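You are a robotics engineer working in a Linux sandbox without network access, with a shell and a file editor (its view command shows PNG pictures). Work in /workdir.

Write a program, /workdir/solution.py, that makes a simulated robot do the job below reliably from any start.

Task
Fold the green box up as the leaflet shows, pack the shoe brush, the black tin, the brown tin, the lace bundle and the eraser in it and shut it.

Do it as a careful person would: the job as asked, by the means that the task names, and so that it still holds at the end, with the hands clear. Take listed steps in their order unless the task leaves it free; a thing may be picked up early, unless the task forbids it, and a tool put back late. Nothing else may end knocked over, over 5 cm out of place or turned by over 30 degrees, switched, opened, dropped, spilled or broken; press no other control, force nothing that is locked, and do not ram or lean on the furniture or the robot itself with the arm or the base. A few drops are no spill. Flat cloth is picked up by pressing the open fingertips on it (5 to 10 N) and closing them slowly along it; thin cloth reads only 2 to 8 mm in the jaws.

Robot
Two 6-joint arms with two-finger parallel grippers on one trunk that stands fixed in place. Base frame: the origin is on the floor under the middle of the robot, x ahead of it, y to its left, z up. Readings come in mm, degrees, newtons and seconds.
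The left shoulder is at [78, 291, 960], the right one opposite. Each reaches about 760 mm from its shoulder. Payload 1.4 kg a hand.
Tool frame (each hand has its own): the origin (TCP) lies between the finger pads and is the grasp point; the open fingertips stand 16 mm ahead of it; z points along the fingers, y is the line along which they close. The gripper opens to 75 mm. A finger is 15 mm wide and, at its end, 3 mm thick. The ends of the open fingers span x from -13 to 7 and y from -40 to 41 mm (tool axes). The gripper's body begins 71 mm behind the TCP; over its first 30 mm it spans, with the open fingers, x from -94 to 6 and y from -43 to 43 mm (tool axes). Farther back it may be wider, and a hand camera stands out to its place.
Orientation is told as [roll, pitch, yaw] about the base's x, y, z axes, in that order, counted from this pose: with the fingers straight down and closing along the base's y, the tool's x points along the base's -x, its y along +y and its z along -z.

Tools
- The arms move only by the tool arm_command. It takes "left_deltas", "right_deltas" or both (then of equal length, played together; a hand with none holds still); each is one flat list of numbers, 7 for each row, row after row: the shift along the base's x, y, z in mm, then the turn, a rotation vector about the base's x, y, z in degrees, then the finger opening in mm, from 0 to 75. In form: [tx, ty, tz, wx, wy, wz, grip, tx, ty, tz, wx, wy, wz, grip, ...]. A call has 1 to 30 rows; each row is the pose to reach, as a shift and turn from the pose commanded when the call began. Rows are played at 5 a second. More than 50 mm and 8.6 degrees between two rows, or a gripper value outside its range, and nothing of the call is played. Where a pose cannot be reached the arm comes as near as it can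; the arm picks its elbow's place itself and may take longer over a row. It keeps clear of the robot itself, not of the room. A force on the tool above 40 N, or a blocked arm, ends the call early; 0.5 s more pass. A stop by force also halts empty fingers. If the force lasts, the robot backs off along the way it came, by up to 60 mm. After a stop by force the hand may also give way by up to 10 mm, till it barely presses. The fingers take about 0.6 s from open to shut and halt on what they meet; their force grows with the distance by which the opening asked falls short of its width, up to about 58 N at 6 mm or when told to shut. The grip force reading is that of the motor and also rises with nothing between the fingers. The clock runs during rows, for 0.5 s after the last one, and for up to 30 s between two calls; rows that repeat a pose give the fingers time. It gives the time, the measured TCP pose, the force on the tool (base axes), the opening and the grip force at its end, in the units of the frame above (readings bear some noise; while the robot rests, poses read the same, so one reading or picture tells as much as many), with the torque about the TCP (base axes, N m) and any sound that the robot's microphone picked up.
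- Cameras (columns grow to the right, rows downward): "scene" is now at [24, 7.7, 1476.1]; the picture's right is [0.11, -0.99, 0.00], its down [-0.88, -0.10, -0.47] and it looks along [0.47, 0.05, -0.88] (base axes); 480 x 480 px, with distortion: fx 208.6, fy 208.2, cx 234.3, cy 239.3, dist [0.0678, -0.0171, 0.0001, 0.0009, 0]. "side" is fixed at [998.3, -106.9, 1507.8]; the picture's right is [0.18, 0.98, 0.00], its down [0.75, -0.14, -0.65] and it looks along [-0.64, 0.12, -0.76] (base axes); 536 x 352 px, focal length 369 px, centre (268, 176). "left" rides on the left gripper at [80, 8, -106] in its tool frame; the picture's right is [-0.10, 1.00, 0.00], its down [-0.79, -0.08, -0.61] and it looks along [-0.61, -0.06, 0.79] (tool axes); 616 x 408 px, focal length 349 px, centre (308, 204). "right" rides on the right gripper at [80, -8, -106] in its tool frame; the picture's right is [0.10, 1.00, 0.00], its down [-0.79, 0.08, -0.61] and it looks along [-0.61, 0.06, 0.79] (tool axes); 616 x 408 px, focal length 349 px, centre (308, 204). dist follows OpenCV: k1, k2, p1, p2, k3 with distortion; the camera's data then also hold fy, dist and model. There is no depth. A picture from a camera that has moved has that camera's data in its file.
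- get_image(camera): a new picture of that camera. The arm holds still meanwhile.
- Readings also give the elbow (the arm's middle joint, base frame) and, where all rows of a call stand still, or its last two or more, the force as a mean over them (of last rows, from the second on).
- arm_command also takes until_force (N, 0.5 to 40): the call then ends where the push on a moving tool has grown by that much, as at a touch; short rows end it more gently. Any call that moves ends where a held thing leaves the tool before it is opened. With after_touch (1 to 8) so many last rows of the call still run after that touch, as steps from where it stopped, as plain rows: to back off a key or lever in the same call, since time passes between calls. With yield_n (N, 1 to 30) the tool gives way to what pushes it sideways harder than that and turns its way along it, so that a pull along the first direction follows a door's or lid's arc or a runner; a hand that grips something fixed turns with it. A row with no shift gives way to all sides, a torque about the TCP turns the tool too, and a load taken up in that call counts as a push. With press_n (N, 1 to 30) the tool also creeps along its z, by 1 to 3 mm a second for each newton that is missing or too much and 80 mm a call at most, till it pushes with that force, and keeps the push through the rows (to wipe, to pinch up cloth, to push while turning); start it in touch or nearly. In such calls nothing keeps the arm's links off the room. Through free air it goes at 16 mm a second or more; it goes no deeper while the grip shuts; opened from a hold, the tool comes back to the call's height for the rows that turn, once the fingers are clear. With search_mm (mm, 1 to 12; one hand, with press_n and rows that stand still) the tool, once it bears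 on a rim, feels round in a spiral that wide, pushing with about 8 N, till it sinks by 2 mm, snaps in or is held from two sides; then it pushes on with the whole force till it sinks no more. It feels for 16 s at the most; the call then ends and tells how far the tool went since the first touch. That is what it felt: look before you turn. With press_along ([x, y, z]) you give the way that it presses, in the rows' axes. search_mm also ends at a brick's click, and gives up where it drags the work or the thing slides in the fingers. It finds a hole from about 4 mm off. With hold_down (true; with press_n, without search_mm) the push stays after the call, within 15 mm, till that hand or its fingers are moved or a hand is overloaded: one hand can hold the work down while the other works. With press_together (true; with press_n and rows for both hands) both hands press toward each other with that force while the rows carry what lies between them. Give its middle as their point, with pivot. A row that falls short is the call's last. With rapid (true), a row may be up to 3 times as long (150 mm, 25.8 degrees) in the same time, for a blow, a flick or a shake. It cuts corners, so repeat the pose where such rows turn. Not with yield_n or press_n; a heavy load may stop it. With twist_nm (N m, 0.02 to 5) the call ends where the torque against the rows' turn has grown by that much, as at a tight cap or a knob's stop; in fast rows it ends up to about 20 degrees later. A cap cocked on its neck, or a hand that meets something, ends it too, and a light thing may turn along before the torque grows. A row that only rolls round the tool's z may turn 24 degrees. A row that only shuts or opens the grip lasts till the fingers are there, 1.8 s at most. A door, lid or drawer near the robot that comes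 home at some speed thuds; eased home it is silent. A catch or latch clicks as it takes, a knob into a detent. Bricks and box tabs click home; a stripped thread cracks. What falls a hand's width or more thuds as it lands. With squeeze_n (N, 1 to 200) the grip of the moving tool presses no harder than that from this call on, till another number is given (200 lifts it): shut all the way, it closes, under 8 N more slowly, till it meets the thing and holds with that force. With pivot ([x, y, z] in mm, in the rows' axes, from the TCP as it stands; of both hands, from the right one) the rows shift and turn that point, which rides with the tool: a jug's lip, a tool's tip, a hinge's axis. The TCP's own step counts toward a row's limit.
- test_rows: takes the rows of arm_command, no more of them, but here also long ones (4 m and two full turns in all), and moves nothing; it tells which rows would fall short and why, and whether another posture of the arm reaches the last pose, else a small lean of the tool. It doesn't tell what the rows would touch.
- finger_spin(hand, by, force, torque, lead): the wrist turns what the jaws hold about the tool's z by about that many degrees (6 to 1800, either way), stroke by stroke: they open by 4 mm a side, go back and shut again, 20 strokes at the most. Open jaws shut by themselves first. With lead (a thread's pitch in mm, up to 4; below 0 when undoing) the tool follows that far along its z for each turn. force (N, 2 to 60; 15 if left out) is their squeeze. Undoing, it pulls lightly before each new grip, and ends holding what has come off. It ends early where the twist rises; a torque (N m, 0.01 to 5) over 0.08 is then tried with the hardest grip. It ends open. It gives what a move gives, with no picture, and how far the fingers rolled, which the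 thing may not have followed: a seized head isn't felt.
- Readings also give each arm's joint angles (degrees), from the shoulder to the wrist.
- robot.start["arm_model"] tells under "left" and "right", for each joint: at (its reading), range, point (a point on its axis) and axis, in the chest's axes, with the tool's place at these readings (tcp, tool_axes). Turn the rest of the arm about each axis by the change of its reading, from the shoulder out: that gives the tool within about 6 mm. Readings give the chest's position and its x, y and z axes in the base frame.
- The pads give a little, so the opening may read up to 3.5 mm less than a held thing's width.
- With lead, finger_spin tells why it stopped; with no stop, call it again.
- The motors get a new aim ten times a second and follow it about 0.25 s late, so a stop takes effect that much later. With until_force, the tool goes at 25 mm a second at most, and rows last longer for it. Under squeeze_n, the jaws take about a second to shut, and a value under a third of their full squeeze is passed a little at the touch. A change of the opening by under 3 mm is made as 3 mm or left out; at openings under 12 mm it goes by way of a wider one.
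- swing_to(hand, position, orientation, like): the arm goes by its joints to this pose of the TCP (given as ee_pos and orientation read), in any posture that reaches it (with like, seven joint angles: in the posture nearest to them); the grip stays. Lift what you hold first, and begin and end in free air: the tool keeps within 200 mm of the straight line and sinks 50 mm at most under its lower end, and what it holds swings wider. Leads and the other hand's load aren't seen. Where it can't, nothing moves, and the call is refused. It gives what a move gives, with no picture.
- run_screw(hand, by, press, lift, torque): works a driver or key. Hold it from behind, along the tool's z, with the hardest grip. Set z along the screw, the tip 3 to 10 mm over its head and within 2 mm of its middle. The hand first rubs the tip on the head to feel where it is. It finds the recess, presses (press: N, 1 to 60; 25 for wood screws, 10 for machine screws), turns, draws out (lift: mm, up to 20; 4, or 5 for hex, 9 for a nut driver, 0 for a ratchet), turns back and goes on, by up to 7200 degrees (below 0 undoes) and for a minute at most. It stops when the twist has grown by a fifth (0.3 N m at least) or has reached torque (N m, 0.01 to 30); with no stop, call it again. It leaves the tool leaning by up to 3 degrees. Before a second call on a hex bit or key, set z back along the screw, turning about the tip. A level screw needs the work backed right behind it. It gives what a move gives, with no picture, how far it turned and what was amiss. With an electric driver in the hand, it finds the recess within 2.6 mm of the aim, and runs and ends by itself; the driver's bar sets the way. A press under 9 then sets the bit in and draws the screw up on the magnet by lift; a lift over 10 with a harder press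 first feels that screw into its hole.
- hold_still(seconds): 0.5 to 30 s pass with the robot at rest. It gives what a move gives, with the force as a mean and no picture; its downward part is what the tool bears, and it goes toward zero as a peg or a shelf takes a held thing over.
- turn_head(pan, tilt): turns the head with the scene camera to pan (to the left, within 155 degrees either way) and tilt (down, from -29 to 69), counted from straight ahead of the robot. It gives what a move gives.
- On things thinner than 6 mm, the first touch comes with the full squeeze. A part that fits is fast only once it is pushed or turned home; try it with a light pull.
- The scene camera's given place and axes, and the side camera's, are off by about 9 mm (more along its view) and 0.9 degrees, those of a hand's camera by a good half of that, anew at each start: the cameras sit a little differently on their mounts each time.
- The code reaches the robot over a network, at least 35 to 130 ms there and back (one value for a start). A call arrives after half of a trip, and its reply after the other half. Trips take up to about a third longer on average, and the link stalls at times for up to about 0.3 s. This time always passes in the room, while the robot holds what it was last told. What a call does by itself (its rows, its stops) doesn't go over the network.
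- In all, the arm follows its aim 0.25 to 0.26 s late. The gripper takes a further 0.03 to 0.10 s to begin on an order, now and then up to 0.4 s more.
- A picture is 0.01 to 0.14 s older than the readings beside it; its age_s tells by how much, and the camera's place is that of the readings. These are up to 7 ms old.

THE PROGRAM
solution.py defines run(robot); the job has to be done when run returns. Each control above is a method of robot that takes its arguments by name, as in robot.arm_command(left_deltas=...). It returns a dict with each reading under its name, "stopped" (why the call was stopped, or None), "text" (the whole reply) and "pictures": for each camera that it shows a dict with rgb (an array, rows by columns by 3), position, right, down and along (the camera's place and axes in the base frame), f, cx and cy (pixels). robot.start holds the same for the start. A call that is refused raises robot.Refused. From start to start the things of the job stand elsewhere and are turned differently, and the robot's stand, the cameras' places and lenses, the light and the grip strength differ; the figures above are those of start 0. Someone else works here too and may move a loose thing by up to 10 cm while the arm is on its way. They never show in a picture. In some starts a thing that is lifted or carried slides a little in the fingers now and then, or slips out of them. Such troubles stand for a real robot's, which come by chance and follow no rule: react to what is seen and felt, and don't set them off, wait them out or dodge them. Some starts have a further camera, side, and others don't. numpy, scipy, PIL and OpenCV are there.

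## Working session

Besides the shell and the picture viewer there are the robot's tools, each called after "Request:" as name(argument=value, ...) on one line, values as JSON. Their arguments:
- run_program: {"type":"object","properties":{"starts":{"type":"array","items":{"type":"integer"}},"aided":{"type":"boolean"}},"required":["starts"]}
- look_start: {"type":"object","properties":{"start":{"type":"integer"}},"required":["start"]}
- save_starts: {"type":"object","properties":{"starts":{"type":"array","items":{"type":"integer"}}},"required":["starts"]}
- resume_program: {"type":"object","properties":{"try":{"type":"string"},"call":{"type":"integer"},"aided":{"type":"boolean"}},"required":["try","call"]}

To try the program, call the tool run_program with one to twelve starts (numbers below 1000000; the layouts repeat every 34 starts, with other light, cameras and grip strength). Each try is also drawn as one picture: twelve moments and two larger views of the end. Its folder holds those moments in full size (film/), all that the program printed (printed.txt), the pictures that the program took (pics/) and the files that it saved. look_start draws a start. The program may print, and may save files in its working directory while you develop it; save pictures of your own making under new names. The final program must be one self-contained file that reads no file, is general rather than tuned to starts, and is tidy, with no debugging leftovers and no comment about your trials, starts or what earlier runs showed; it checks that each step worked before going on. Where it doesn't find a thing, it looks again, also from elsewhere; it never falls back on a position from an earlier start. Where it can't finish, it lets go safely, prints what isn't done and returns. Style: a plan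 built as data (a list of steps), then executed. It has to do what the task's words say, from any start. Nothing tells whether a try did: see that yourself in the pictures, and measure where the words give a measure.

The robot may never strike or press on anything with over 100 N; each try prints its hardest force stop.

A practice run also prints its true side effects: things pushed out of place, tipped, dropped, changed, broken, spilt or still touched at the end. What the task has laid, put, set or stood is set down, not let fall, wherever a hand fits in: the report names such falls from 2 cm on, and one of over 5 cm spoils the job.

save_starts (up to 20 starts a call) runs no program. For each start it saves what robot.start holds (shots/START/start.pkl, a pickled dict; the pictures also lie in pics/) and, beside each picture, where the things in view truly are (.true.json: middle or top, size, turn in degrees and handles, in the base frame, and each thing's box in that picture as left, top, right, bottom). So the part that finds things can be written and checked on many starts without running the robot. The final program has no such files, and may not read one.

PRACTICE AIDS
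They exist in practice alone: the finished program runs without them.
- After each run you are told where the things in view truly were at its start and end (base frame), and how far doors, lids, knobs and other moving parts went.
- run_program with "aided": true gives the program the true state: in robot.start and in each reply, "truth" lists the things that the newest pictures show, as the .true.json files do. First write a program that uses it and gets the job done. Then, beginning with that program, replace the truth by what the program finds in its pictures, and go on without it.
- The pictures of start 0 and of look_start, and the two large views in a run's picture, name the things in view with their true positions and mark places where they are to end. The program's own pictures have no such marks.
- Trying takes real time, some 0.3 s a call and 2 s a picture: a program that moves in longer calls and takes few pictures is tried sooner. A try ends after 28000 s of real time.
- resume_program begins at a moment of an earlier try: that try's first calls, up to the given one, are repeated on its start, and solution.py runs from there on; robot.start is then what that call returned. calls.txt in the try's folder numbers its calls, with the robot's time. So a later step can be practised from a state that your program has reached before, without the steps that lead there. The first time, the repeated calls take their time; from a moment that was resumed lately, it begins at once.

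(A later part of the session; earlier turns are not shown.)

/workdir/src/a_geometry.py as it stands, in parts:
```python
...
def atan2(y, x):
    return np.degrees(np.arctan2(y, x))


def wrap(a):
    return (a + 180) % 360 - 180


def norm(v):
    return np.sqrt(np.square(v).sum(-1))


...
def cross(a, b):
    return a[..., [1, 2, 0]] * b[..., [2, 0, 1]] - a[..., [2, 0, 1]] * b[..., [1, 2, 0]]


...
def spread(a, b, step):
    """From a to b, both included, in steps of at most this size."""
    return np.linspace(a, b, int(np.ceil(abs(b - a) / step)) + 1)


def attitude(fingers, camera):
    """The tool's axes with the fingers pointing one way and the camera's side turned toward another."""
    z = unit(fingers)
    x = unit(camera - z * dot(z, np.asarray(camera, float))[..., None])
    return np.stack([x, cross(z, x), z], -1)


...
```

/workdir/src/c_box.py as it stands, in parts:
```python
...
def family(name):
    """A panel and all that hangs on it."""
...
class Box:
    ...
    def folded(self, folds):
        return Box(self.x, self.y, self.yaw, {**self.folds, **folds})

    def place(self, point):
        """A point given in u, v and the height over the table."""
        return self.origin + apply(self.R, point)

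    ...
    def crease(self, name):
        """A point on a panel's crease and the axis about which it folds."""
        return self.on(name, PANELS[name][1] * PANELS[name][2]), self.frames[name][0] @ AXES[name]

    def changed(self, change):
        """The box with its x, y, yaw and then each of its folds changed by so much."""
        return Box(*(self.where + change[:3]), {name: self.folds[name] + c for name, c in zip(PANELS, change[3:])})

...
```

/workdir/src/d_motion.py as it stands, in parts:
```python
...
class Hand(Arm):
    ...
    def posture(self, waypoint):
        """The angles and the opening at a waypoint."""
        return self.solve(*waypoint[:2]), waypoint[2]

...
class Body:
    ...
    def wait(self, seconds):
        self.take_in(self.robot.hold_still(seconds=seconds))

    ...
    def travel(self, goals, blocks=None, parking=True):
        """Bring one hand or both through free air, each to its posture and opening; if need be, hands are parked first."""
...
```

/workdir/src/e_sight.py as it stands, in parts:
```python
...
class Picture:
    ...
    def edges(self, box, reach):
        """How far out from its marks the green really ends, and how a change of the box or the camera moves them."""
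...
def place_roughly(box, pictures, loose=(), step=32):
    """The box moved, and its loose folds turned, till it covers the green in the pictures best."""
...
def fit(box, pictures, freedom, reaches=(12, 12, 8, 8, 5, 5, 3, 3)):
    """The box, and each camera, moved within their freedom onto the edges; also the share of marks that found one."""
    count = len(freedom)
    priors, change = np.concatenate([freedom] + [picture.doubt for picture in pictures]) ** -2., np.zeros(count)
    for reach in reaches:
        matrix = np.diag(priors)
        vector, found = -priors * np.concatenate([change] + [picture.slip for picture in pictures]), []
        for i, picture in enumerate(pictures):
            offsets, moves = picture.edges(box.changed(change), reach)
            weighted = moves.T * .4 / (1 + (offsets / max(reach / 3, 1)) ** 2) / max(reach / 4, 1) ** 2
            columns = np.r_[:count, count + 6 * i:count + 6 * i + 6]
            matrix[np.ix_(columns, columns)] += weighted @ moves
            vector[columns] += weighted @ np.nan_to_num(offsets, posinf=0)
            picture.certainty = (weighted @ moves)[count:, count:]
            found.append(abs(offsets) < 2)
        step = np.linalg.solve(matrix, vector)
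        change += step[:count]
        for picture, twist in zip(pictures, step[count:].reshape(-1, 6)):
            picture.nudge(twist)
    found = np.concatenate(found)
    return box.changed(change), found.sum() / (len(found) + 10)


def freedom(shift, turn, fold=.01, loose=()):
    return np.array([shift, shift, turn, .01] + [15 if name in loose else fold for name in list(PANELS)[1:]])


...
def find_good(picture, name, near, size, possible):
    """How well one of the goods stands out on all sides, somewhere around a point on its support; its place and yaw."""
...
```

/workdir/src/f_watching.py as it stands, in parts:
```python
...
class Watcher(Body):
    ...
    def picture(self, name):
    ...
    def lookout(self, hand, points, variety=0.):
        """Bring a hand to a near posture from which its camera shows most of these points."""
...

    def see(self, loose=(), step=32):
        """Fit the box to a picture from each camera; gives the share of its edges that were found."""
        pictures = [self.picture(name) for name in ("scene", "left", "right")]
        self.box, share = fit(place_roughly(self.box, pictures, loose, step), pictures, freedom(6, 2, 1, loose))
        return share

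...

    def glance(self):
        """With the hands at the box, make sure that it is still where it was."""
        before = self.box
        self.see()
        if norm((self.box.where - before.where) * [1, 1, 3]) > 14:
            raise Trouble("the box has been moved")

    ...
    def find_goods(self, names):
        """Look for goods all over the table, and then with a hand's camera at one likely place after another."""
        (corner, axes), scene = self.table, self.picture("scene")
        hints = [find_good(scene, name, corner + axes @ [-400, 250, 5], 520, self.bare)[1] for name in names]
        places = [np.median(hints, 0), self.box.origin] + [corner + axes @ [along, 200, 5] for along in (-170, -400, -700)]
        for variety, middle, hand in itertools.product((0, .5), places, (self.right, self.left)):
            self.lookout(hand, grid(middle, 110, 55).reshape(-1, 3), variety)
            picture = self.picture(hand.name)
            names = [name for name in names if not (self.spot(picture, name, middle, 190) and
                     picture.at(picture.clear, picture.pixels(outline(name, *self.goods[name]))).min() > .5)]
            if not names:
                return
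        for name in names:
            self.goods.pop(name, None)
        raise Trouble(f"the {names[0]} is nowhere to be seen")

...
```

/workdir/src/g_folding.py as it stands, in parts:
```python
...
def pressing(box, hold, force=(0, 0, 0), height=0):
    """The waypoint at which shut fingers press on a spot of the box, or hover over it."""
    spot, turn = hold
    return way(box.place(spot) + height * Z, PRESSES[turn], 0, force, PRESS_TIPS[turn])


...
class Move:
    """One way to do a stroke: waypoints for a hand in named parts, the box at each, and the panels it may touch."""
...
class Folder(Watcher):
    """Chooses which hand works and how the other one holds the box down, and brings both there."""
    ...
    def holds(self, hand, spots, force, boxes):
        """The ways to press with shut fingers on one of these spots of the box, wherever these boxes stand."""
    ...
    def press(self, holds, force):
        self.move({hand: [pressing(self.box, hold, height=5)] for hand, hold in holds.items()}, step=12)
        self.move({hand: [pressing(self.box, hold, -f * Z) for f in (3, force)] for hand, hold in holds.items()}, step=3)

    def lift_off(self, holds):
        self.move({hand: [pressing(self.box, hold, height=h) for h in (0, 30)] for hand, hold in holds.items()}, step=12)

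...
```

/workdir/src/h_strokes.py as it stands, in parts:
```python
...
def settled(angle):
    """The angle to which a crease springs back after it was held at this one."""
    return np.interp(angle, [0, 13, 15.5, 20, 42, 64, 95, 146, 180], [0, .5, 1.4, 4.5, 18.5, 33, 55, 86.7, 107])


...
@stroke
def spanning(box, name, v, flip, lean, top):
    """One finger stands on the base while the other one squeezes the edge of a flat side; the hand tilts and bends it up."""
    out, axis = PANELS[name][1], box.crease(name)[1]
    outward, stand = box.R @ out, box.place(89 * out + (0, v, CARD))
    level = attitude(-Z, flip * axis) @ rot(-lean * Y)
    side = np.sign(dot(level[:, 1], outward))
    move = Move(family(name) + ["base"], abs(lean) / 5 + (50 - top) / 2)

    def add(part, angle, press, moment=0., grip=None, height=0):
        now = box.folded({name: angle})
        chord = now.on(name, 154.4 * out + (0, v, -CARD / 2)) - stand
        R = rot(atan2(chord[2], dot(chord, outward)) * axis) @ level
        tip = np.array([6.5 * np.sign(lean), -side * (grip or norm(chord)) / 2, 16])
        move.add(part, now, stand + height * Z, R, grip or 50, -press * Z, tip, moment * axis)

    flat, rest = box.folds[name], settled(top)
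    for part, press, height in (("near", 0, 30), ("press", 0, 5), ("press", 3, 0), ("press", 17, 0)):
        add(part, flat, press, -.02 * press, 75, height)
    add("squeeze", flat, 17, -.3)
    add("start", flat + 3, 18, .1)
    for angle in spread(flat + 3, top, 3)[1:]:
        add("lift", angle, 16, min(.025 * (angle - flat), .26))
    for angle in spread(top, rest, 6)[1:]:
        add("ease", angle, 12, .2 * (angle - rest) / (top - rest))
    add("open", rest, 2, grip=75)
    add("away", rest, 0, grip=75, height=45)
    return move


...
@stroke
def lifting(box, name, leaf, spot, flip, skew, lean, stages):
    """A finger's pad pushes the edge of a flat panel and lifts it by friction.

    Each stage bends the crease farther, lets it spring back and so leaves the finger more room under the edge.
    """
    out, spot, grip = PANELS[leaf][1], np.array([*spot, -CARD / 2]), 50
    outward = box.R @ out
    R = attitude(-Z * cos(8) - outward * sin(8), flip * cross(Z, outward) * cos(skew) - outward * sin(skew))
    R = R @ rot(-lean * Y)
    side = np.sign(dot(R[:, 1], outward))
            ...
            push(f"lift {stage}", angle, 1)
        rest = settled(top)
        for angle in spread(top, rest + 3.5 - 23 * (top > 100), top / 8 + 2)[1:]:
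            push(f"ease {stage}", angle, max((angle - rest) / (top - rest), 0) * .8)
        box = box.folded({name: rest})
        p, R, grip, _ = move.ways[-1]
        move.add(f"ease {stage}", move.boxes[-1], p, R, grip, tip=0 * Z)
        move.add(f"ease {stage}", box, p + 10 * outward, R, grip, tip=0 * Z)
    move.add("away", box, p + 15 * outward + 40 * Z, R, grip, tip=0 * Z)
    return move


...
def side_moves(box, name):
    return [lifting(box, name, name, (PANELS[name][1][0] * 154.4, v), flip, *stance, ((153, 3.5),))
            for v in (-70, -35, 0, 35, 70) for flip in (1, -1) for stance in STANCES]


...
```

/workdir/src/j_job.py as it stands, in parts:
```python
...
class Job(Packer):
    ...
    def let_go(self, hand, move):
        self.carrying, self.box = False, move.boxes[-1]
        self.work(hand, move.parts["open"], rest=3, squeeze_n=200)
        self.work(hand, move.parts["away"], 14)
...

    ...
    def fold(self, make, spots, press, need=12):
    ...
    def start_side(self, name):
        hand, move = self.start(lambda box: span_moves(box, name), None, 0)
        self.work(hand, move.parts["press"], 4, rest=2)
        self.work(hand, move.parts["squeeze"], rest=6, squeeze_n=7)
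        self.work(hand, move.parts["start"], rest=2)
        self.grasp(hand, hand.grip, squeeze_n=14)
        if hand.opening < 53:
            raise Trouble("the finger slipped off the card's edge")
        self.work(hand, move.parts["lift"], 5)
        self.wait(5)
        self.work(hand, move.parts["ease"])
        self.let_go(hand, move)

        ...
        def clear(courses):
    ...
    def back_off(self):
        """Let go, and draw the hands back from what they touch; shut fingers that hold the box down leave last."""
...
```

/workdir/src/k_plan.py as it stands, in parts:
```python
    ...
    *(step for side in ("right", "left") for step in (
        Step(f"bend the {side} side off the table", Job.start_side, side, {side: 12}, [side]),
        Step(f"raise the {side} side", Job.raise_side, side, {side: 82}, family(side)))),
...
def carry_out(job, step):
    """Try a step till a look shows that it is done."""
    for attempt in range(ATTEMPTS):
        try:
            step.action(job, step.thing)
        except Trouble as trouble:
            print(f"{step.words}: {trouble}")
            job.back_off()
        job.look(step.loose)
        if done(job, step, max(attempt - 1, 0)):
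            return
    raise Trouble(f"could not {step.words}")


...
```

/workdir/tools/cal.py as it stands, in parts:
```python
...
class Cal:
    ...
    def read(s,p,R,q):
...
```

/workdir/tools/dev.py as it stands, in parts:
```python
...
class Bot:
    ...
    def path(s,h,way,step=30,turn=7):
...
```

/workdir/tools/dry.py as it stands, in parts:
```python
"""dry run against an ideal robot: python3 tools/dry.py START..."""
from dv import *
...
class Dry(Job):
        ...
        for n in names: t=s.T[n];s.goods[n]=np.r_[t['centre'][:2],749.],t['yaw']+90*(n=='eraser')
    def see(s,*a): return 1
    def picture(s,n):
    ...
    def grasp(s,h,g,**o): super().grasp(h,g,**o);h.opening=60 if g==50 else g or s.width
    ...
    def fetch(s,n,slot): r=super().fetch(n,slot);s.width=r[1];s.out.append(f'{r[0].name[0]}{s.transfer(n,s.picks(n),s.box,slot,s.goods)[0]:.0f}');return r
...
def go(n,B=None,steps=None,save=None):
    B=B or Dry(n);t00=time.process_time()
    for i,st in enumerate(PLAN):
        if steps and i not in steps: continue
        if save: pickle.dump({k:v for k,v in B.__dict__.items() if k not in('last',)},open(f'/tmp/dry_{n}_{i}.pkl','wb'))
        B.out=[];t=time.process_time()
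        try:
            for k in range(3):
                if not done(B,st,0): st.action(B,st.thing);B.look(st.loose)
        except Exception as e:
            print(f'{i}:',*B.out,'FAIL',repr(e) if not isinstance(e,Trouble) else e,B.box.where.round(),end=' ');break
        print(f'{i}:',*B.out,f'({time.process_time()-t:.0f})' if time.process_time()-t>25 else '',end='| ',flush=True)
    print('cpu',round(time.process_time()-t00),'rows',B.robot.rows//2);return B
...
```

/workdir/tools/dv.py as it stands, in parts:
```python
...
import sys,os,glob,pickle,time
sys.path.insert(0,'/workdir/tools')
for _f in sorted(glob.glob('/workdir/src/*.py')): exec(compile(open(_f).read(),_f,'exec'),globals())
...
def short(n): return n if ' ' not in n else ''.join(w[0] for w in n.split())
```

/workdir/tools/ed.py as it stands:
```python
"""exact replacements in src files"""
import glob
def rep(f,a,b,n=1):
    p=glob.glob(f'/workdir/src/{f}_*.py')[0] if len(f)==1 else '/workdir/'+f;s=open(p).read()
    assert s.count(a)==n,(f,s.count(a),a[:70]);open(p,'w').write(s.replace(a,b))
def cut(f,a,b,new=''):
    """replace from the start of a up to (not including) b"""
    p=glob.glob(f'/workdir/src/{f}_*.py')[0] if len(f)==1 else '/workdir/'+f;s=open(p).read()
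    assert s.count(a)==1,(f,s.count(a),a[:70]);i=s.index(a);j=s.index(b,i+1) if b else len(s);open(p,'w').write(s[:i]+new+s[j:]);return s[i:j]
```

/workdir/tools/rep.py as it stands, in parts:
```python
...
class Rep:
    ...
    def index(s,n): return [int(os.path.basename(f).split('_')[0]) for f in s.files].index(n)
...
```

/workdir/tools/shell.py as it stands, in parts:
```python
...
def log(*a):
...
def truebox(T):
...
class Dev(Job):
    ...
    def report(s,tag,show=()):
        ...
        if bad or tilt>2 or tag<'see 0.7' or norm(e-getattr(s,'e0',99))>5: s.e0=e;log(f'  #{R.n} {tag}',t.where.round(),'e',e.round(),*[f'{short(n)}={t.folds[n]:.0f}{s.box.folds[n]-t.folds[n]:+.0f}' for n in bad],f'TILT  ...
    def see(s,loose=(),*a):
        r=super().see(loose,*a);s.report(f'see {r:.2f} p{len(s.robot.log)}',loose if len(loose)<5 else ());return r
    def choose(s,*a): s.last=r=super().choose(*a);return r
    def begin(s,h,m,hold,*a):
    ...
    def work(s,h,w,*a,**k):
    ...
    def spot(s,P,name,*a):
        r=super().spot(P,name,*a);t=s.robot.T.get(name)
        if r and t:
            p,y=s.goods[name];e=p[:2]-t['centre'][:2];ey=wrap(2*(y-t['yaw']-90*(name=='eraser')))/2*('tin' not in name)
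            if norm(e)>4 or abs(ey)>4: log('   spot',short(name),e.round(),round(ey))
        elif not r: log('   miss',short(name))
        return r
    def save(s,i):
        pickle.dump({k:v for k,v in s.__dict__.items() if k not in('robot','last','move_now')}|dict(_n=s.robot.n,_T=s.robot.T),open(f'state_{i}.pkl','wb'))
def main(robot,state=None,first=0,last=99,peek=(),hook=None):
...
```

```bash
cd /workdir; cat > solution.py <<'E'
import sys
sys.path.insert(0,'/workdir/tools')
from shell import *
def trial(B,name,hand,v,flip,lean,sq,first):
    m=spanning(B.box,name,v,flip,lean,50)
    sc,h,m,hold=B.choose([m],B.box.where,None,0,[hand])
    if sc<3: return log('no',v,flip,lean)
    B.tried.clear();o=''
    def st():
        B.picture('scene');return f" |{truebox(B.robot.T).folds[name]:.0f} g{h.opening:.1f}/{B.reply[h.name+'_grip_force']:.0f}"
    try:
        h,m=Folder.begin(B,h,m,None,0)
        B.work(h,m.parts['press'],4,rest=2)
        p,R,g,w=m.parts['squeeze'][0]
        if first:
            B.work(h,[(p,R,56,w)],rest=6,squeeze_n=first);o+=st()
            B.work(h,m.parts['start'],rest=5,squeeze_n=sq);o+=st()
        else:
            B.work(h,[(p,R,50,w)],rest=6,squeeze_n=sq);o+=st()
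        L=m.parts['lift']
        for a,b in((0,2),(2,4),(4,7),(7,11),(11,99)):
            B.work(h,L[a:b],5);o+=st()
            if h.opening<51: break
        B.work(h,m.parts['ease']);B.let_go(h,m);o+=st()
    except Trouble as e:
        log('  ',str(e)[:70]);B.back_off()
    log(name,h.name,v,flip,lean,sq,first,o);B.box=B.box.folded({name:truebox(B.robot.T).folds[name]})
    if B.box.folds[name]>2:
        hs=B.holds(h,[(PANELS[name][1][0]*148,0,CARD)],-8*Z,[B.box.folded({name:0})]);i=hs[0].argmax();hold=hs[2][i],hs[3][i]
        B.travel({h:h.posture(pressing(B.box,hold,height=50))});B.press({h:hold},10);B.lift_off({h:hold});B.picture('scene');log('  flattened to',truebox(B.robot.T).folds[name])
        B.box=B.box.folded({name:truebox(B.robot.T).folds[name]})
def hook(B):
    trial(B,'right',B.left,0,-1,0,14,7)
    trial(B,'left',B.right,0,1,0,14,0);trial(B,'left',B.left,0,-1,0,14,0)
def run(robot): main(robot,'/workdir/runs/073_start12/state_0.pkl',last=-1,hook=hook)
E
./py -c "import solution" && echo ok; cat /tmp/all.txt; cat /tmp/dry/*
```

```text
ok
0) 0: l30 | 1: l30 | 2: l21 | 3: r22 | 4: >-31,-118,-23 l30 r30 | 5: >17,-14,5 l30 r30 | 6: l30 | 7: r29 | 8: >16,61,13 l30 r20 | 9: >92,-85,-52 l30 l24 | 10: l12 | 11: l19 | 12: >-83,-19,32 l30 l20 >31,-22,18 l30 l18 | 13: >52,65,2 r30 l20 l18 | 14: >-35,15,-32 r30 l23 | 15: FAIL the hands find no room to pack the shoe brush [396. 110.   1.] cpu 93 rows 3057
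5) 0: l30 | 1: l29 | 2: >30,39,10 l30 l30 | 3: r29 | 4: l17 l24 l22 | 5: r29 | 6: >14,-6,-4 r30 l14 | 7: l7 | 8: r17 | 9: >83,-17,26 l30 r20 | 10: l28 | 11: >-164,-73,86 l21 r20 (26)| 12: r11 >0,-35,-13 l30 r18 | 13: >-10,-21,-29 l30 r20 >-17,-54,-4 l30 r18 | 14: >8,106,48 l30 r26 | 15: r11 | 16: l21 | 17: r31 | 18: l20 | 19: r22 | 20: >60,-4,-94 l22 l27 | cpu 119 rows 4288
7) 0: l30 | 1: l29 | 2: >45,0,9 l30 l30 | 3: r27 | 4: l16 l27 | 5: r29 | 6: l13 | 7: >6,60,13 l30 r23 | 8: >2,-62,3 r30 r21 | 9: >99,-9,6 l29 r20 | 10: l4 | 11: >127,-125,-50 l30 l21 (25)| 12: >-33,0,4 r30 l20 l18 | 13: l17 | 14: >16,32,29 l22 r25 | 15: r21 | 16: l27 | 17: r29 | 18: l17 | 19: r24 | 20: >-22,-6,53 l22 l27 | cpu 115 rows 3951
8) 0: l30 | 1: l29 | 2: >37,54,28 l30 l30 | 3: >19,-29,-17 l30 r24 | 4: -0 FAIL the hands find no room to work [313. 267.  49.] cpu 26 rows 627
10) 0: >-51,-46,-12 l30 | 1: l21 | 2: >40,21,24 l30 r20 | 3: r24 | 4: -0 FAIL the hands find no room to work [306.  99.  46.] cpu 25 rows 636
20) 0: l29 | 1: l29 | 2: >19,5,6 l30 l30 | 3: r26 | 4: l14 l27 | 5: r29 | 6: >16,-5,-1 l30 l26 | 7: r21 | 8: r17 | 9: >94,-41,25 l30 r20 | 10: >-144,-134,-76 l30 l26 | 11: l20 | 12: >48,30,18 r30 l20 >39,41,16 r30 l18 | 13: >60,25,17 r30 l20 l18 | 14: >-53,37,-39 r30 l23 | 15: r24 | 16: l23 | 17: r25 | 18: r19 | 19: r33 | 20: l24 | cpu 83 rows 3898
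24) 0: l30 | 1: l30 | 2: >3,33,20 l30 l30 | 3: r20 | 4: >-3,-18,22 l30 l19 l13 | 5: l19 l20 l8 | 6: >45,53,-25 l30 l19 | 7: >-24,-10,0 l30 l11 | 8: >34,-66,-12 l30 r19 | 9: >41,6,40 l30 r17 | 10: l18 | 11: >-35,-136,22 l30 r19 | 12: r20 >-24,-10,-10 l30 r18 | 13: >-15,42,-31 l30 r20 >62,4,-29 l29 r18 | 14: >12,42,65 l30 r26 | 15: FAIL the hands find no room to pack the shoe brush [368. 209. 211.] cpu 146 rows 3656
26) 0: l26 | 1: l29 | 2: l30 | 3: r29 | 4: l19 >22,33,-14 l30 l27 | 5: r29 | 6: l25 | 7: >-12,10,7 r30 r23 | 8: r20 | 9: >90,-80,15 l30 r21 | 10: l22 | 11: l19 | 12: >-39,-8,3 r30 l20 l18 | 13: l10 | 14: >-15,40,-26 r30 l23 | 15: >-14,45,-24 r30 r24 (35)| 16: l9 | 17: l30 | 18: l3 | 19: r12 | 20: l17 | cpu 117 rows 3749
30) 0: l30 | 1: l29 | 2: l22 | 3: r25 | 4: l15 l27 | 5: r29 | 6: >21,6,-2 r30 l26 | 7: >-2,58,11 l30 r23 | 8: r17 | 9: >94,-97,16 l30 r20 | 10: r20 | 11: l22 | 12: >-20,-4,4 r30 l20 l18 | 13: l18 | 14: >-31,34,-39 r30 l23 | 15: r30 | 16: r21 | 17: r30 | 18: r20 | 19: r27 | 20: l22 | cpu 78 rows 3567
33) 0: l30 | 1: l29 | 2: r13 | 3: r21 | 4: l17 l22 l17 | 5: r27 | 6: >44,-10,-6 l30 l26 | 7: r15 | 8: r18 | 9: >101,9,26 l30 r20 | 10: >-102,-132,-54 l30 l22 | 11: l19 | 12: >41,6,22 l30 l20 l10 | 13: l10 | 14: >76,79,52 l22 r25 | 15: r22 | 16: l27 | 17: r29 | 18: r19 | 19: r15 | 20: >-63,-4,44 l21 l27 | cpu 85 rows 3680
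14) 0: >-43,-41,-15 r30 | 1: r28 | 2: r26 | 3: l28 | 4: r30 | 5: r30 | 6: >-43,42,-4 r30 l30 | 7: r29 | 8: -0 FAIL the hands find no room to work [363. -56. -11.] cpu 34 rows 1293
13) 0: l30 | 1: l29 | 2: l30 | 3: r27 | 4: l19 >41,36,-20 l30 l27 | 5: r30 | 6: l26 | 7: r23 | 8: r17 | 9: >100,-46,29 l30 r20 | 10: l22 | 11: l19 | 12: >63,105,65 r30 l20 l18 | 13: >59,-2,10 r30 l20 l18 | 14: >-29,42,24 l22 r25 | 15: r17 | 16: l27 | 17: r11 | 18: l12 | 19: r22 | 20: >-56,1,29 l22 l27 | cpu 72 rows 3881
0) 0: l30 | 1: l30 | 2: l21 | 3: r22 | 4: >-31,-118,-23 l30 r30 | 5: >17,-14,5 l30 r30 | 6: l30 | 7: r29 | 8: >16,61,13 l30 r20 | 9: >92,-85,-52 l30 l24 | 10: l12 | 11: l19 | 12: >-83,-19,32 l30 l20 >31,-22,18 l30 l18 | 13: >52,65,2 r30 l20 l18 | 14: >-35,15,-32 r30 l23 | 15: FAIL the hands find no room to pack the shoe brush [396. 110.   1.] cpu 93 rows 3057
10) 0: >-51,-46,-12 l30 | 1: l21 | 2: >40,21,24 l30 r20 | 3: r24 | 4: -0 FAIL the hands find no room to work [306.  99.  46.] cpu 25 rows 636
13) 0: l30 | 1: l29 | 2: l30 | 3: r27 | 4: l19 >41,36,-20 l30 l27 | 5: r30 | 6: l26 | 7: r23 | 8: r17 | 9: >100,-46,29 l30 r20 | 10: l22 | 11: l19 | 12: >63,105,65 r30 l20 l18 | 13: >59,-2,10 r30 l20 l18 | 14: >-29,42,24 l22 r25 | 15: r17 | 16: l27 | 17: r11 | 18: l12 | 19: r22 | 20: >-56,1,29 l22 l27 | cpu 72 rows 3881
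14) 0: >-43,-41,-15 r30 | 1: r28 | 2: r26 | 3: l28 | 4: r30 | 5: r30 | 6: >-43,42,-4 r30 l30 | 7: r29 | 8: -0 FAIL the hands find no room to work [363. -56. -11.] cpu 34 rows 1293
20) 0: l29 | 1: l29 | 2: >19,5,6 l30 l30 | 3: r26 | 4: l14 l27 | 5: r29 | 6: >16,-5,-1 l30 l26 | 7: r21 | 8: r17 | 9: >94,-41,25 l30 r20 | 10: >-144,-134,-76 l30 l26 | 11: l20 | 12: >48,30,18 r30 l20 >39,41,16 r30 l18 | 13: >60,25,17 r30 l20 l18 | 14: >-53,37,-39 r30 l23 | 15: r24 | 16: l23 | 17: r25 | 18: r19 | 19: r33 | 20: l24 | cpu 83 rows 3898
24) 0: l30 | 1: l30 | 2: >3,33,20 l30 l30 | 3: r20 | 4: >-3,-18,22 l30 l19 l13 | 5: l19 l20 l8 | 6: >45,53,-25 l30 l19 | 7: >-24,-10,0 l30 l11 | 8: >34,-66,-12 l30 r19 | 9: >41,6,40 l30 r17 | 10: l18 | 11: >-35,-136,22 l30 r19 | 12: r20 >-24,-10,-10 l30 r18 | 13: >-15,42,-31 l30 r20 >62,4,-29 l29 r18 | 14: >12,42,65 l30 r26 | 15: FAIL the hands find no room to pack the shoe brush [368. 209. 211.] cpu 146 rows 3656
26) 0: l26 | 1: l29 | 2: l30 | 3: r29 | 4: l19 >22,33,-14 l30 l27 | 5: r29 | 6: l25 | 7: >-12,10,7 r30 r23 | 8: r20 | 9: >90,-80,15 l30 r21 | 10: l22 | 11: l19 | 12: >-39,-8,3 r30 l20 l18 | 13: l10 | 14: >-15,40,-26 r30 l23 | 15: >-14,45,-24 r30 r24 (35)| 16: l9 | 17: l30 | 18: l3 | 19: r12 | 20: l17 | cpu 117 rows 3749
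30) 0: l30 | 1: l29 | 2: l22 | 3: r25 | 4: l15 l27 | 5: r29 | 6: >21,6,-2 r30 l26 | 7: >-2,58,11 l30 r23 | 8: r17 | 9: >94,-97,16 l30 r20 | 10: r20 | 11: l22 | 12: >-20,-4,4 r30 l20 l18 | 13: l18 | 14: >-31,34,-39 r30 l23 | 15: r30 | 16: r21 | 17: r30 | 18: r20 | 19: r27 | 20: l22 | cpu 78 rows 3567
33) 0: l30 | 1: l29 | 2: r13 | 3: r21 | 4: l17 l22 l17 | 5: r27 | 6: >44,-10,-6 l30 l26 | 7: r15 | 8: r18 | 9: >101,9,26 l30 r20 | 10: >-102,-132,-54 l30 l22 | 11: l19 | 12: >41,6,22 l30 l20 l10 | 13: l10 | 14: >76,79,52 l22 r25 | 15: r22 | 16: l27 | 17: r29 | 18: r19 | 19: r15 | 20: >-63,-4,44 l21 l27 | cpu 85 rows 3680
5) 0: l30 | 1: l29 | 2: >30,39,10 l30 l30 | 3: r29 | 4: l17 l24 l22 | 5: r29 | 6: >14,-6,-4 r30 l14 | 7: l7 | 8: r17 | 9: >83,-17,26 l30 r20 | 10: l28 | 11: >-164,-73,86 l21 r20 (26)| 12: r11 >0,-35,-13 l30 r18 | 13: >-10,-21,-29 l30 r20 >-17,-54,-4 l30 r18 | 14: >8,106,48 l30 r26 | 15: r11 | 16: l21 | 17: r31 | 18: l20 | 19: r22 | 20: >60,-4,-94 l22 l27 | cpu 119 rows 4288
7) 0: l30 | 1: l29 | 2: >45,0,9 l30 l30 | 3: r27 | 4: l16 l27 | 5: r29 | 6: l13 | 7: >6,60,13 l30 r23 | 8: >2,-62,3 r30 r21 | 9: >99,-9,6 l29 r20 | 10: l4 | 11: >127,-125,-50 l30 l21 (25)| 12: >-33,0,4 r30 l20 l18 | 13: l17 | 14: >16,32,29 l22 r25 | 15: r21 | 16: l27 | 17: r29 | 18: l17 | 19: r24 | 20: >-22,-6,53 l22 l27 | cpu 115 rows 3951
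8) 0: l30 | 1: l29 | 2: >37,54,28 l30 l30 | 3: >19,-29,-17 l30 r24 | 4: -0 FAIL the hands find no room to work [313. 267.  49.] cpu 26 rows 627
```

Request:
resume_program(try="073_start12", call=85, aided=true)

```text
start 12: the program ran to its end; ended at 206 s after 17 calls; force stops 0; side effects: none; picture: runs/074_start12/film.png
truly, at the start (base frame, mm): green box middle [339.0, 81.0, 741.0], turned 39.0 degrees; shoe brush middle [586.0, -159.0, 760.0], turned -49.0 degrees; green box inside top [338.0, 82.0, 743.0], turned 39.0 degrees; black tin middle [628.0, -63.0, 759.0], turned -49.0 degrees; brown tin middle [687.0, -131.0, 759.0], turned -49.0 degrees; lace bundle middle [484.0, -194.0, 758.0], turned -49.0 degrees; eraser middle [548.0, -268.0, 759.0], turned -49.0 degrees; green box left side middle [239.0, 0.0, 741.0], turned to 0.0 degrees (shut 90.0, open 0.0); green box back wall middle [264.0, 173.0, 741.0], turned to -0.0 degrees (shut 90.0, open 0.0); green box left back ear middle [165.0, 92.0, 741.0], turned to 0.0 degrees (shut 90.0, open 0.0); green box left front ear middle [313.0, -91.0, 741.0], turned to -0.0 degrees (shut 90.0, open 0.0); green box front wall middle [413.0, -11.0, 741.0], turned to -0.0 degrees (shut 90.0, open 0.0); green box right side middle [438.0, 161.0, 741.0], turned to 0.0 degrees (shut 90.0, open 0.0); green box right back ear middle [364.0, 253.0, 741.0], turned to 0.0 degrees (shut 90.0, open 0.0); green box lid middle [193.0, 261.0, 741.0], turned to 0.0 degrees (shut 90.0, open 0.0); green box wall top middle [432.0, -34.0, 741.0], turned to -0.0 degrees (shut 90.0, open 0.0)
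truly, at the end (base frame, mm): green box middle [339.0, 81.0, 741.0], turned 39.0 degrees; shoe brush middle [586.0, -159.0, 760.0], turned -49.0 degrees; green box inside top [338.0, 82.0, 743.0], turned 39.0 degrees; black tin middle [628.0, -63.0, 759.0], turned -49.0 degrees; brown tin middle [687.0, -131.0, 759.0], turned -49.0 degrees; lace bundle middle [484.0, -194.0, 758.0], turned -49.0 degrees; eraser middle [548.0, -268.0, 759.0], turned -49.0 degrees; green box right side middle [439.0, 161.0, 742.0], turned to 0.2 degrees (shut 90.0, open 0.0); green box right front ear middle [513.0, 69.0, 742.0], turned to 0.0 degrees (shut 90.0, open 0.0); green box right back ear middle [366.0, 253.0, 742.0], turned to 0.0 degrees (shut 90.0, open 0.0); green box front wall middle [413.0, -11.0, 742.0], turned to 0.0 degrees (shut 90.0, open 0.0); green box back wall middle [265.0, 173.0, 741.0], turned to 0.0 degrees (shut 90.0, open 0.0); green box wall top middle [432.0, -35.0, 742.0], turned to -0.0 degrees (shut 90.0, open 0.0); box leaflet middle [613.0, 287.0, 873.0], turned -49.0 degrees; green box inner wall middle [451.0, -58.0, 742.0], turned to -0.0 degrees (shut 90.0, open 0.0); green box right lid wing middle [284.0, 338.0, 742.0], turned to 0.1 degrees (shut 90.0, open 0.0)
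truly, parts that move: green box left side turns from 90 (shut) to 0 (open) degrees: 0 at the start, 0 to 0 on the way, 0 at the end; green box back wall turns from 90 (shut) to 0 (open) degrees: -0 at the start, -0 to 0.1 on the way, 0 at the end; green box left back ear turns from 90 (shut) to 0 (open) degrees: 0 at the start, 0 to 0 on the way, 0 at the end; green box left front ear turns from 90 (shut) to 0 (open) degrees: -0 at the start, -0 to -0 on the way, 0 at the end; green box front wall turns from 90 (shut) to 0 (open) degrees: -0 at the start, -0 to -0 on the way, 0 at the end; green box right side turns from 90 (shut) to 0 (open) degrees: 0 at the start, 0 to 8.9 on the way, 0.2 at the end; green box right back ear turns from 90 (shut) to 0 (open) degrees: 0 at the start, 0 to 0 on the way, 0 at the end; green box lid turns from 90 (shut) to 0 (open) degrees: 0 at the start, 0 to 0 on the way, -0 at the end
finished t=205 real=38
```

```bash
cd /workdir; cat runs/074*/log.txt
```

```text
right left 0 -1 0 14 7  |0 g66.1/10 |3 g66.1/9 |9 g62.6/8 |0 g49.9/0 |0 g75.1/0
no 0 1 0
no 0 -1 0
```

```bash
cd /workdir; ./py - <<'E'
s=open('solution.py').read()
i=s.index('def hook');j=s.index('def run')
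s=s[:i]+'''def hook(B):
    for sq in (14,20): trial(B,'right',B.left,0,-1,0,sq,0)
    for h in B.hands:
        for f in(1,-1): trial(B,'left',h,-65,f,0,17,0)
'''+s[j:]
open('solution.py','w').write(s)
E
./py -c "import solution" && echo ok
```

```text
ok
```

Request:
resume_program(try="073_start12", call=85, aided=true)

```text
start 12: the program ran to its end; ended at 253 s after 56 calls; force stops 0; side effects: none; picture: runs/075_start12/film.png
truly, at the start (base frame, mm): green box middle [339.0, 81.0, 741.0], turned 39.0 degrees; shoe brush middle [586.0, -159.0, 760.0], turned -49.0 degrees; green box inside top [338.0, 82.0, 743.0], turned 39.0 degrees; black tin middle [628.0, -63.0, 759.0], turned -49.0 degrees; brown tin middle [687.0, -131.0, 759.0], turned -49.0 degrees; lace bundle middle [484.0, -194.0, 758.0], turned -49.0 degrees; eraser middle [548.0, -268.0, 759.0], turned -49.0 degrees; green box left side middle [239.0, 0.0, 741.0], turned to 0.0 degrees (shut 90.0, open 0.0); green box back wall middle [264.0, 173.0, 741.0], turned to -0.0 degrees (shut 90.0, open 0.0); green box left back ear middle [165.0, 92.0, 741.0], turned to 0.0 degrees (shut 90.0, open 0.0); green box left front ear middle [313.0, -91.0, 741.0], turned to -0.0 degrees (shut 90.0, open 0.0); green box front wall middle [413.0, -11.0, 741.0], turned to -0.0 degrees (shut 90.0, open 0.0); green box right side middle [438.0, 161.0, 741.0], turned to 0.0 degrees (shut 90.0, open 0.0); green box right back ear middle [364.0, 253.0, 741.0], turned to 0.0 degrees (shut 90.0, open 0.0); green box lid middle [193.0, 261.0, 741.0], turned to 0.0 degrees (shut 90.0, open 0.0); green box wall top middle [432.0, -34.0, 741.0], turned to -0.0 degrees (shut 90.0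, open 0.0)
truly, at the end (base frame, mm): green box middle [337.0, 78.0, 742.0], turned 38.0 degrees; shoe brush middle [586.0, -159.0, 760.0], turned -49.0 degrees; green box inside top [336.0, 79.0, 743.0], turned 38.0 degrees; black tin middle [628.0, -63.0, 759.0], turned -49.0 degrees; brown tin middle [687.0, -131.0, 759.0], turned -49.0 degrees; lace bundle middle [484.0, -194.0, 758.0], turned -49.0 degrees; eraser middle [548.0, -268.0, 759.0], turned -49.0 degrees; green box left front ear middle [308.0, -94.0, 742.0], turned to 0.2 degrees (shut 90.0, open 0.0); green box left side middle [236.0, -1.0, 742.0], turned to 0.1 degrees (shut 90.0, open 0.0); green box front wall middle [410.0, -15.0, 742.0], turned to 0.2 degrees (shut 90.0, open 0.0); green box wall top middle [428.0, -39.0, 742.0], turned to -0.0 degrees (shut 90.0, open 0.0); green box inner wall middle [446.0, -62.0, 742.0], turned to -0.0 degrees (shut 90.0, open 0.0); green box left back ear middle [164.0, 92.0, 742.0], turned to 0.0 degrees (shut 90.0, open 0.0); green box back wall middle [264.0, 171.0, 742.0], turned to -0.0 degrees (shut 90.0, open 0.0); green box right front ear middle [510.0, 64.0, 743.0], turned to 0.2 degrees (shut 90.0, open 0.0); green box right side middle [438.0, 157.0, 743.0], turned to 3.5 degrees (shut 90.0, open 0.0)
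truly, parts that move: green box left side turns from 90 (shut) to 0 (open) degrees: 0 at the start, 0 to 8.3 on the way, 0.1 at the end; green box back wall turns from 90 (shut) to 0 (open) degrees: -0 at the start, -0 to 0.1 on the way, -0 at the end; green box left back ear turns from 90 (shut) to 0 (open) degrees: 0 at the start, 0 to 0 on the way, 0 at the end; green box left front ear turns from 90 (shut) to 0 (open) degrees: -0 at the start, -0 to 0.2 on the way, 0.2 at the end; green box front wall turns from 90 (shut) to 0 (open) degrees: -0 at the start, -0 to 0.3 on the way, 0.2 at the end; green box right side turns from 90 (shut) to 0 (open) degrees: 0 at the start, 0 to 20 on the way, 3.5 at the end; green box right back ear turns from 90 (shut) to 0 (open) degrees: 0 at the start, 0 to 0.1 on the way, 0.1 at the end; green box lid turns from 90 (shut) to 0 (open) degrees: 0 at the start, 0 to 0 on the way, -0 at the end
finished t=253 real=115
```

```bash
cd /workdir; cat runs/075*/log.txt
```

```text
right left 0 -1 0 14 0  |0 g65.8/9 |9 g64.1/9 |0 g52.5/0 |0 g49.3/0 |0 g74.5/0
right left 0 -1 0 20 0  |1 g56.0/8 |9 g51.0/7 |14 g51.0/6 |20 g50.8/6 |4 g74.8/0
  flattened to 3.5
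left left -65 1 0 17 0  |0 g62.1/13 |8 g61.8/11 |0 g52.2/0 |0 g49.0/0 |0 g75.1/0
no -65 -1 0
no -65 1 0
no -65 -1 0
```

```bash
cd /workdir; cat > solution.py <<'E'
import sys
sys.path.insert(0,'/workdir/tools')
from shell import *
def trial(B,name,hand,v,flip,lean,sq,press,pull,top=30):
    m=spanning(B.box,name,v,flip,lean,top)
    sc,h,m,hold=B.choose([m],B.box.where,None,0,[hand])
    if sc<1: return log('no',v,flip,lean)
    B.tried.clear();o='';out=B.box.R@PANELS[name][1]
    def st():
        B.picture('scene');return f" |{truebox(B.robot.T).folds[name]:.1f} g{h.opening:.1f}/{B.reply[h.name+'_grip_force']:.0f}"
    def more(W,pull,g=50):
        r=[]
        for p,R,_,w in W:
            f=-(press+w[2])*Z-pull*out;lever=R@TIP-30*out
            r.append((p,R,g,w+np.r_[f,cross(lever/1000,f)]))
        return r
    try:
        h,m=Folder.begin(B,h,m,None,0)
        B.work(h,m.parts['press'],4,rest=0);B.work(h,more(m.parts['press'][-1:],0,75),4,rest=2)
        B.work(h,more(m.parts['squeeze'],0),rest=6,squeeze_n=sq);o+=st()
        B.work(h,more(m.parts['start'],pull),rest=2);o+=st()
        L=more(m.parts['lift'],pull)
        for a,b in((0,1),(1,2),(2,3),(3,4),(4,6),(6,99)):
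            B.work(h,L[a:b],5);o+=st()
            if B.reply[h.name+'_grip_force']<2: break
        B.work(h,m.parts['ease']);B.let_go(h,m);o+=st()
    except Trouble as e:
        log('  ',str(e)[:70]);B.back_off()
    log(name,h.name,v,flip,lean,sq,press,pull,o);t=truebox(B.robot.T);B.box=B.box.folded({name:t.folds[name]});log(t.where)
    return t.folds[name]
def hook(B):
    h=B.left;o=''
    for sq in(7,14,20,30,200):
        B.grasp(h,30,squeeze_n=200);B.grasp(h,0,squeeze_n=sq);B.grasp(h,0);o+=f" {sq}:{h.opening:.1f}/{B.reply['left_grip_force']:.1f}"
    for sq in(7,20,30):
        B.grasp(h,0,squeeze_n=sq);o+=f" then{sq}:{h.opening:.1f}/{B.reply['left_grip_force']:.1f}"
    log(o);B.grasp(h,75,squeeze_n=200)
    trial(B,'right',B.left,0,-1,0,18,25,0)
    trial(B,'left',B.left,-65,1,0,14,22,5)
def run(robot): main(robot,'/workdir/runs/073_start12/state_0.pkl',last=-1,hook=hook)
E
./py -c "import solution" && echo ok
```

```text
ok
```

Request:
resume_program(try="073_start12", call=85, aided=true)

```text
start 12: the program ran to its end; ended at 279 s after 72 calls; force stops 0; side effects: none; picture: runs/076_start12/film.png
truly, at the start (base frame, mm): green box middle [339.0, 81.0, 741.0], turned 39.0 degrees; shoe brush middle [586.0, -159.0, 760.0], turned -49.0 degrees; green box inside top [338.0, 82.0, 743.0], turned 39.0 degrees; black tin middle [628.0, -63.0, 759.0], turned -49.0 degrees; brown tin middle [687.0, -131.0, 759.0], turned -49.0 degrees; lace bundle middle [484.0, -194.0, 758.0], turned -49.0 degrees; eraser middle [548.0, -268.0, 759.0], turned -49.0 degrees; green box left side middle [239.0, 0.0, 741.0], turned to 0.0 degrees (shut 90.0, open 0.0); green box back wall middle [264.0, 173.0, 741.0], turned to -0.0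 degrees (shut 90.0, open 0.0); green box left back ear middle [165.0, 92.0, 741.0], turned to 0.0 degrees (shut 90.0, open 0.0); green box left front ear middle [313.0, -91.0, 741.0], turned to -0.0 degrees (shut 90.0, open 0.0); green box front wall middle [413.0, -11.0, 741.0], turned to -0.0 degrees (shut 90.0, open 0.0); green box right side middle [438.0, 161.0, 741.0], turned to 0.0 degrees (shut 90.0, open 0.0); green box right back ear middle [364.0, 253.0, 741.0], turned to 0.0 degrees (shut 90.0, open 0.0); green box lid middle [193.0, 261.0, 741.0], turned to 0.0 degrees (shut 90.0, open 0.0); green box wall top middle [432.0, -34.0, 741.0], turned to -0.0 degrees (shut 90.0, open 0.0)
truly, at the end (base frame, mm): green box middle [337.0, 79.0, 742.0], turned 39.0 degrees; shoe brush middle [586.0, -159.0, 760.0], turned -49.0 degrees; green box inside top [336.0, 81.0, 743.0], turned 39.0 degrees; black tin middle [628.0, -63.0, 759.0], turned -49.0 degrees; brown tin middle [687.0, -131.0, 759.0], turned -49.0 degrees; lace bundle middle [484.0, -194.0, 758.0], turned -49.0 degrees; eraser middle [548.0, -268.0, 759.0], turned -49.0 degrees; green box left front ear middle [311.0, -92.0, 745.0], turned to 0.0 degrees (shut 90.0, open 0.0); green box left side middle [237.0, -1.0, 745.0], turned to 7.9 degrees (shut 90.0, open 0.0); green box front wall middle [411.0, -13.0, 742.0], turned to 0.1 degrees (shut 90.0, open 0.0); green box wall top middle [430.0, -37.0, 742.0], turned to -0.0 degrees (shut 90.0, open 0.0); green box inner wall middle [448.0, -60.0, 742.0], turned to -0.0 degrees (shut 90.0, open 0.0); green box left back ear middle [164.0, 91.0, 745.0], turned to 0.0 degrees (shut 90.0, open 0.0); green box back wall middle [263.0, 172.0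, 742.0], turned to -0.0 degrees (shut 90.0, open 0.0); green box right front ear middle [510.0, 67.0, 745.0], turned to 0.0 degrees (shut 90.0, open 0.0); green box right side middle [437.0, 159.0, 745.0], turned to 7.3 degrees (shut 90.0, open 0.0)
truly, parts that move: green box left side turns from 90 (shut) to 0 (open) degrees: 0 at the start, 0 to 29.8 on the way, 7.9 at the end; green box back wall turns from 90 (shut) to 0 (open) degrees: -0 at the start, -0 to 0.1 on the way, -0 at the end; green box left back ear turns from 90 (shut) to 0 (open) degrees: 0 at the start, 0 to 0 on the way, 0 at the end; green box left front ear turns from 90 (shut) to 0 (open) degrees: -0 at the start, -0 to -0 on the way, 0 at the end; green box front wall turns from 90 (shut) to 0 (open) degrees: -0 at the start, -0 to 0.1 on the way, 0.1 at the end; green box right side turns from 90 (shut) to 0 (open) degrees: 0 at the start, 0 to 19.6 on the way, 7.3 at the end; green box right back ear turns from 90 (shut) to 0 (open) degrees: 0 at the start, 0 to 0.1 on the way, 0 at the end; green box lid turns from 90 (shut) to 0 (open) degrees: 0 at the start, 0 to 0 on the way, -0 at the end
finished t=279 real=157
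```

```bash
cd /workdir; cat runs/076*/log.txt
```

```text
 7:0.0/4.0 14:0.0/44.4 20:0.0/0.0 30:0.0/26.2 200:0.0/44.8 then7:0.0/44.6 then20:0.0/44.9 then30:0.0/44.8
right left 0 -1 0 18 25 0  |0.1 g67.6/14 |2.1 g67.6/14 |5.6 g67.6/17 |8.1 g67.3/16 |11.2 g67.0/15 |13.8 g66.7/16 |19.6 g64.1/14 |7.3 g49.6/0 |7.3 g74.8/0
[337.  79.  38.]
left left -65 1 0 14 22 5  |0.0 g63.8/14 |2.2 g63.8/13 |5.6 g63.5/11 |8.7 g63.5/11 |11.7 g63.2/10 |14.3 g63.2/10 |20.1 g62.6/15 |29.8 g61.5/9 |7.9 g75.1/0
[337.  79.  39.]
```

```bash
cd /workdir; cat > /tmp/e.py <<'E'
from ed import *
cut('h','@stroke\ndef spanning','@stroke\ndef lifting','''@stroke
def spanning(box, name, v, flip, lean):
    """One finger stands on the base while the other one squeezes the edge of a flat side; the hand tilts and bends it up."""
    out, axis, top = PANELS[name][1], box.crease(name)[1], 28
    outward, stand = box.R @ out, box.place(89 * out + (0, v, CARD))
    level = attitude(-Z, flip * axis) @ rot(-lean * Y)
    side = np.sign(dot(level[:, 1], outward))
    move = Move(family(name) + ["base"], abs(lean) / 3)

    def add(part, angle, press, pull=0, moment=0., grip=None, height=0):
        now = box.folded({name: angle})
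        chord = now.on(name, 154.4 * out + (0, v, -CARD / 2)) - stand
        R = rot(atan2(chord[2], dot(chord, outward)) * axis) @ level
        tip = np.array([6.5 * np.sign(lean), -side * (grip or norm(chord)) / 2, 16])
        move.add(part, now, stand + height * Z, R, grip or 50, -press * Z - pull * outward, tip, moment * axis)

    flat, rest = np.clip(box.folds[name], 0, 3), settled(top)
    for part, press, height in (("near", 0, 30), ("press", 0, 5), ("press", 3, 0), ("press", 22, 0)):
        add(part, flat, press, 0, -.016 * press, 75, height)
    add("squeeze", flat, 22, 2, -.3)
    for angle in spread(flat + 2, top, 2):
        add("lift", angle, 22, 5, min(.026 * (angle - flat), .26))
    for angle in spread(top, rest, 6)[1:]:
        add("ease", angle, 14, 0, .2 * (angle - rest) / (top - rest))
    add("open", rest, 2, grip=75)
    add("away", rest, 0, grip=75, height=45)
    return move


def span_moves(box, name):
    return [spanning(box, name, v, flip, lean) for v in (-70, -35, 0, 35, 70) for flip in (1, -1) for lean in (0, 12, -12, 24)]


''')
rep('h','((153, 3.5),)','((153, 6),)')
cut('j','''        self.work(hand, move.parts["squeeze"]''','''        self.work(hand, move.parts["ease"])
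        self.let_go''','''        self.work(hand, move.parts["squeeze"], rest=7, squeeze_n=14)
        self.work(hand, move.parts["lift"], 5)
        self.wait(5)
''')
rep('k','{side: 12}','{side: 5}')
# certainty of the goal's panels
rep('e','''    return box.changed(change), found.sum() / (len(found) + 10)
''','''    return box.changed(change), found.sum() / (len(found) + 10), dict(zip(PANELS, np.diag(np.linalg.inv(matrix))[3:] ** .5))
''')
rep('e','''    """The box, and each camera, moved within their freedom onto the edges; also the share of marks that found one."""''',
'''    """The box, and each camera, moved within their freedom onto the edges.

    Also gives the share of marks that found an edge, and the doubt that is left about each fold.
    """''')
cut('f','    def see(self','    def glance','''    def see(self, sought=(), loose=(), step=32):
        """Fit the box to a picture from each camera; gives the share of its edges that were found, and the folds' doubts.

        Panels that are sought may stand at any angle, loose ones only near the one expected.
        """
        pictures = [self.picture(name) for name in ("scene", "left", "right")]
        self.box, *outcome = fit(place_roughly(self.box, pictures, sought, step), pictures, freedom(6, 2, 1, [*sought, *loose]))
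        return outcome

    def look(self, sought=(), loose=()):
        """Find out where the box is and how these panels stand; from elsewhere, if they are not seen well."""
        points = np.concatenate([self.box.rim()[::5]] + [self.box.on(name, PANELS[name][3]) for name in (*sought, *sought, *loose)])
        more = []
        for variety in (0, .3, .6):
            for hand in self.hands:
                self.lookout(hand, points, variety)
            share, doubts = self.see([*sought, *more], loose, 64 if variety else 32)
            if share > .4 and all(doubts[name] < 4 for name in sought):
                return
            more = list(PANELS)[1:] if variety and share < .4 else []

''')
rep('k','job.look(step.loose)','job.look(step.goal, step.loose)')
rep('h','''    move.add("away", box, p + 15 * outward''','''    box = box.folded({ear: -14 for ear in family(name) if "ear" in ear})
    move.add("away", box, p + 15 * outward''')
rep('tools/shell.py',"""    def see(s,loose=(),*a):
        r=super().see(loose,*a);s.report(f'see {r:.2f} p{len(s.robot.log)}',loose if len(loose)<5 else ());return r""",
"""    def see(s,loose=(),*a):
        r=super().see(loose,*a);s.report(f'see {r[0]:.2f} p{len(s.robot.log)}'+''.join(f' ~{r[1][n]:.1f}' for n in loose[:2]),loose if len(loose)<5 else ());return r""")
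rep('tools/dry.py',"def see(s,*a): return 1","def see(s,*a): return 1,dict.fromkeys(PANELS,1)")
rep('tools/dry.py',"B.look(st.loose)","B.look(st.goal,st.loose)")
rep('tools/why.py',"B.look(st.loose)","B.look(st.goal,st.loose)")
E
./py /tmp/e.py; ./py -c "
from dry import *
for n in(12,2,1): go(n,steps=range(4))"; grep -n "fit(" src/*.py | grep -v "def fit" | cut -c1-150
```

```text
0: l30 | 1: l29 | 2: l30 | 3: r15 | cpu 3 rows 544
0: l30 | 1: l29 | 2: l30 | 3: r21 | cpu 2 rows 483
0: l30 | 1: l30 | 2: l30 | 3: r18 | cpu 2 rows 509
src/e_sight.py:190:    share = fit(box, [picture], freedom(.01, .01), np.ceil(np.geomspace(picture.f / 14, 3, 14)))[1]
src/f_watching.py:69:                self.box = fit(place_roughly(box, [picture], step=4), [picture], freedom(20, 5), (4, 4, 3, 3, 2, 2))[0]
src/f_watching.py:124:        self.box, *outcome = fit(place_roughly(self.box, pictures, sought, step), pictures, freedom(6, 2, 1, [*sought, *loose]))
```

```bash
cd /workdir; cat > /tmp/e.py <<'E'
from ed import *
rep('f','''        hints = [find_good(scene, name, corner + axes @ [-400, 250, 5], 520, self.bare)[1] for name in names]
        places = [np.median(hints, 0), self.box.origin] + [corner + axes @ [along, 200, 5] for along in (-170, -400, -700)]
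''','''        hints = [find_good(scene, name, corner + axes @ [-400, 250, 5], 520, self.bare)[1] for name in names]
        places = [self.board[0]] if self.board else []
        places += [np.median(hints, 0), self.box.origin] + [corner + axes @ [along, 200, 5] for along in (-170, -400, -700)]
''')
rep('tools/shell.py',"if norm(e)>4 or abs(ey)>4: log('   spot',short(name),e.round(),round(ey))","if norm(e)>8 or abs(ey)>4 or s.peek: log('   spot',name[:5],f'p{len(s.robot.log)-1}',e.round(),round(ey))")
rep('tools/shell.py',"elif not r: log('   miss',short(name))","elif not r: log('   miss',name[:5],f'p{len(s.robot.log)-1}')")
rep('tools/shell.py',"    def save(s,i):","""    def fetch(s,*a):
        r=super().fetch(*a);log(f'  #{s.robot.n} fetch',r[0].name,r[1],'lean',[round(float(np.degrees(np.arccos(-x[1][2,2])))) for x in r[2:]]);return r
    def put(s,n):
        super().put(n);T=s.robot.T;t=truebox(T);log('  put at',((T[n]['centre']-t.origin)@t.R).round(),round(wrap(T[n]['yaw']-t.yaw)),'slot',s.arrangement[n])
    def save(s,i):""")
E
./py /tmp/e.py; cat > solution.py <<'E'
import sys
sys.path.insert(0,'/workdir/tools')
from shell import *
def run(robot): main(robot,'/workdir/runs/072_start3/state_13.pkl',first=15)
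E
./py -c "import solution" && echo ok
```

```text
ok
```

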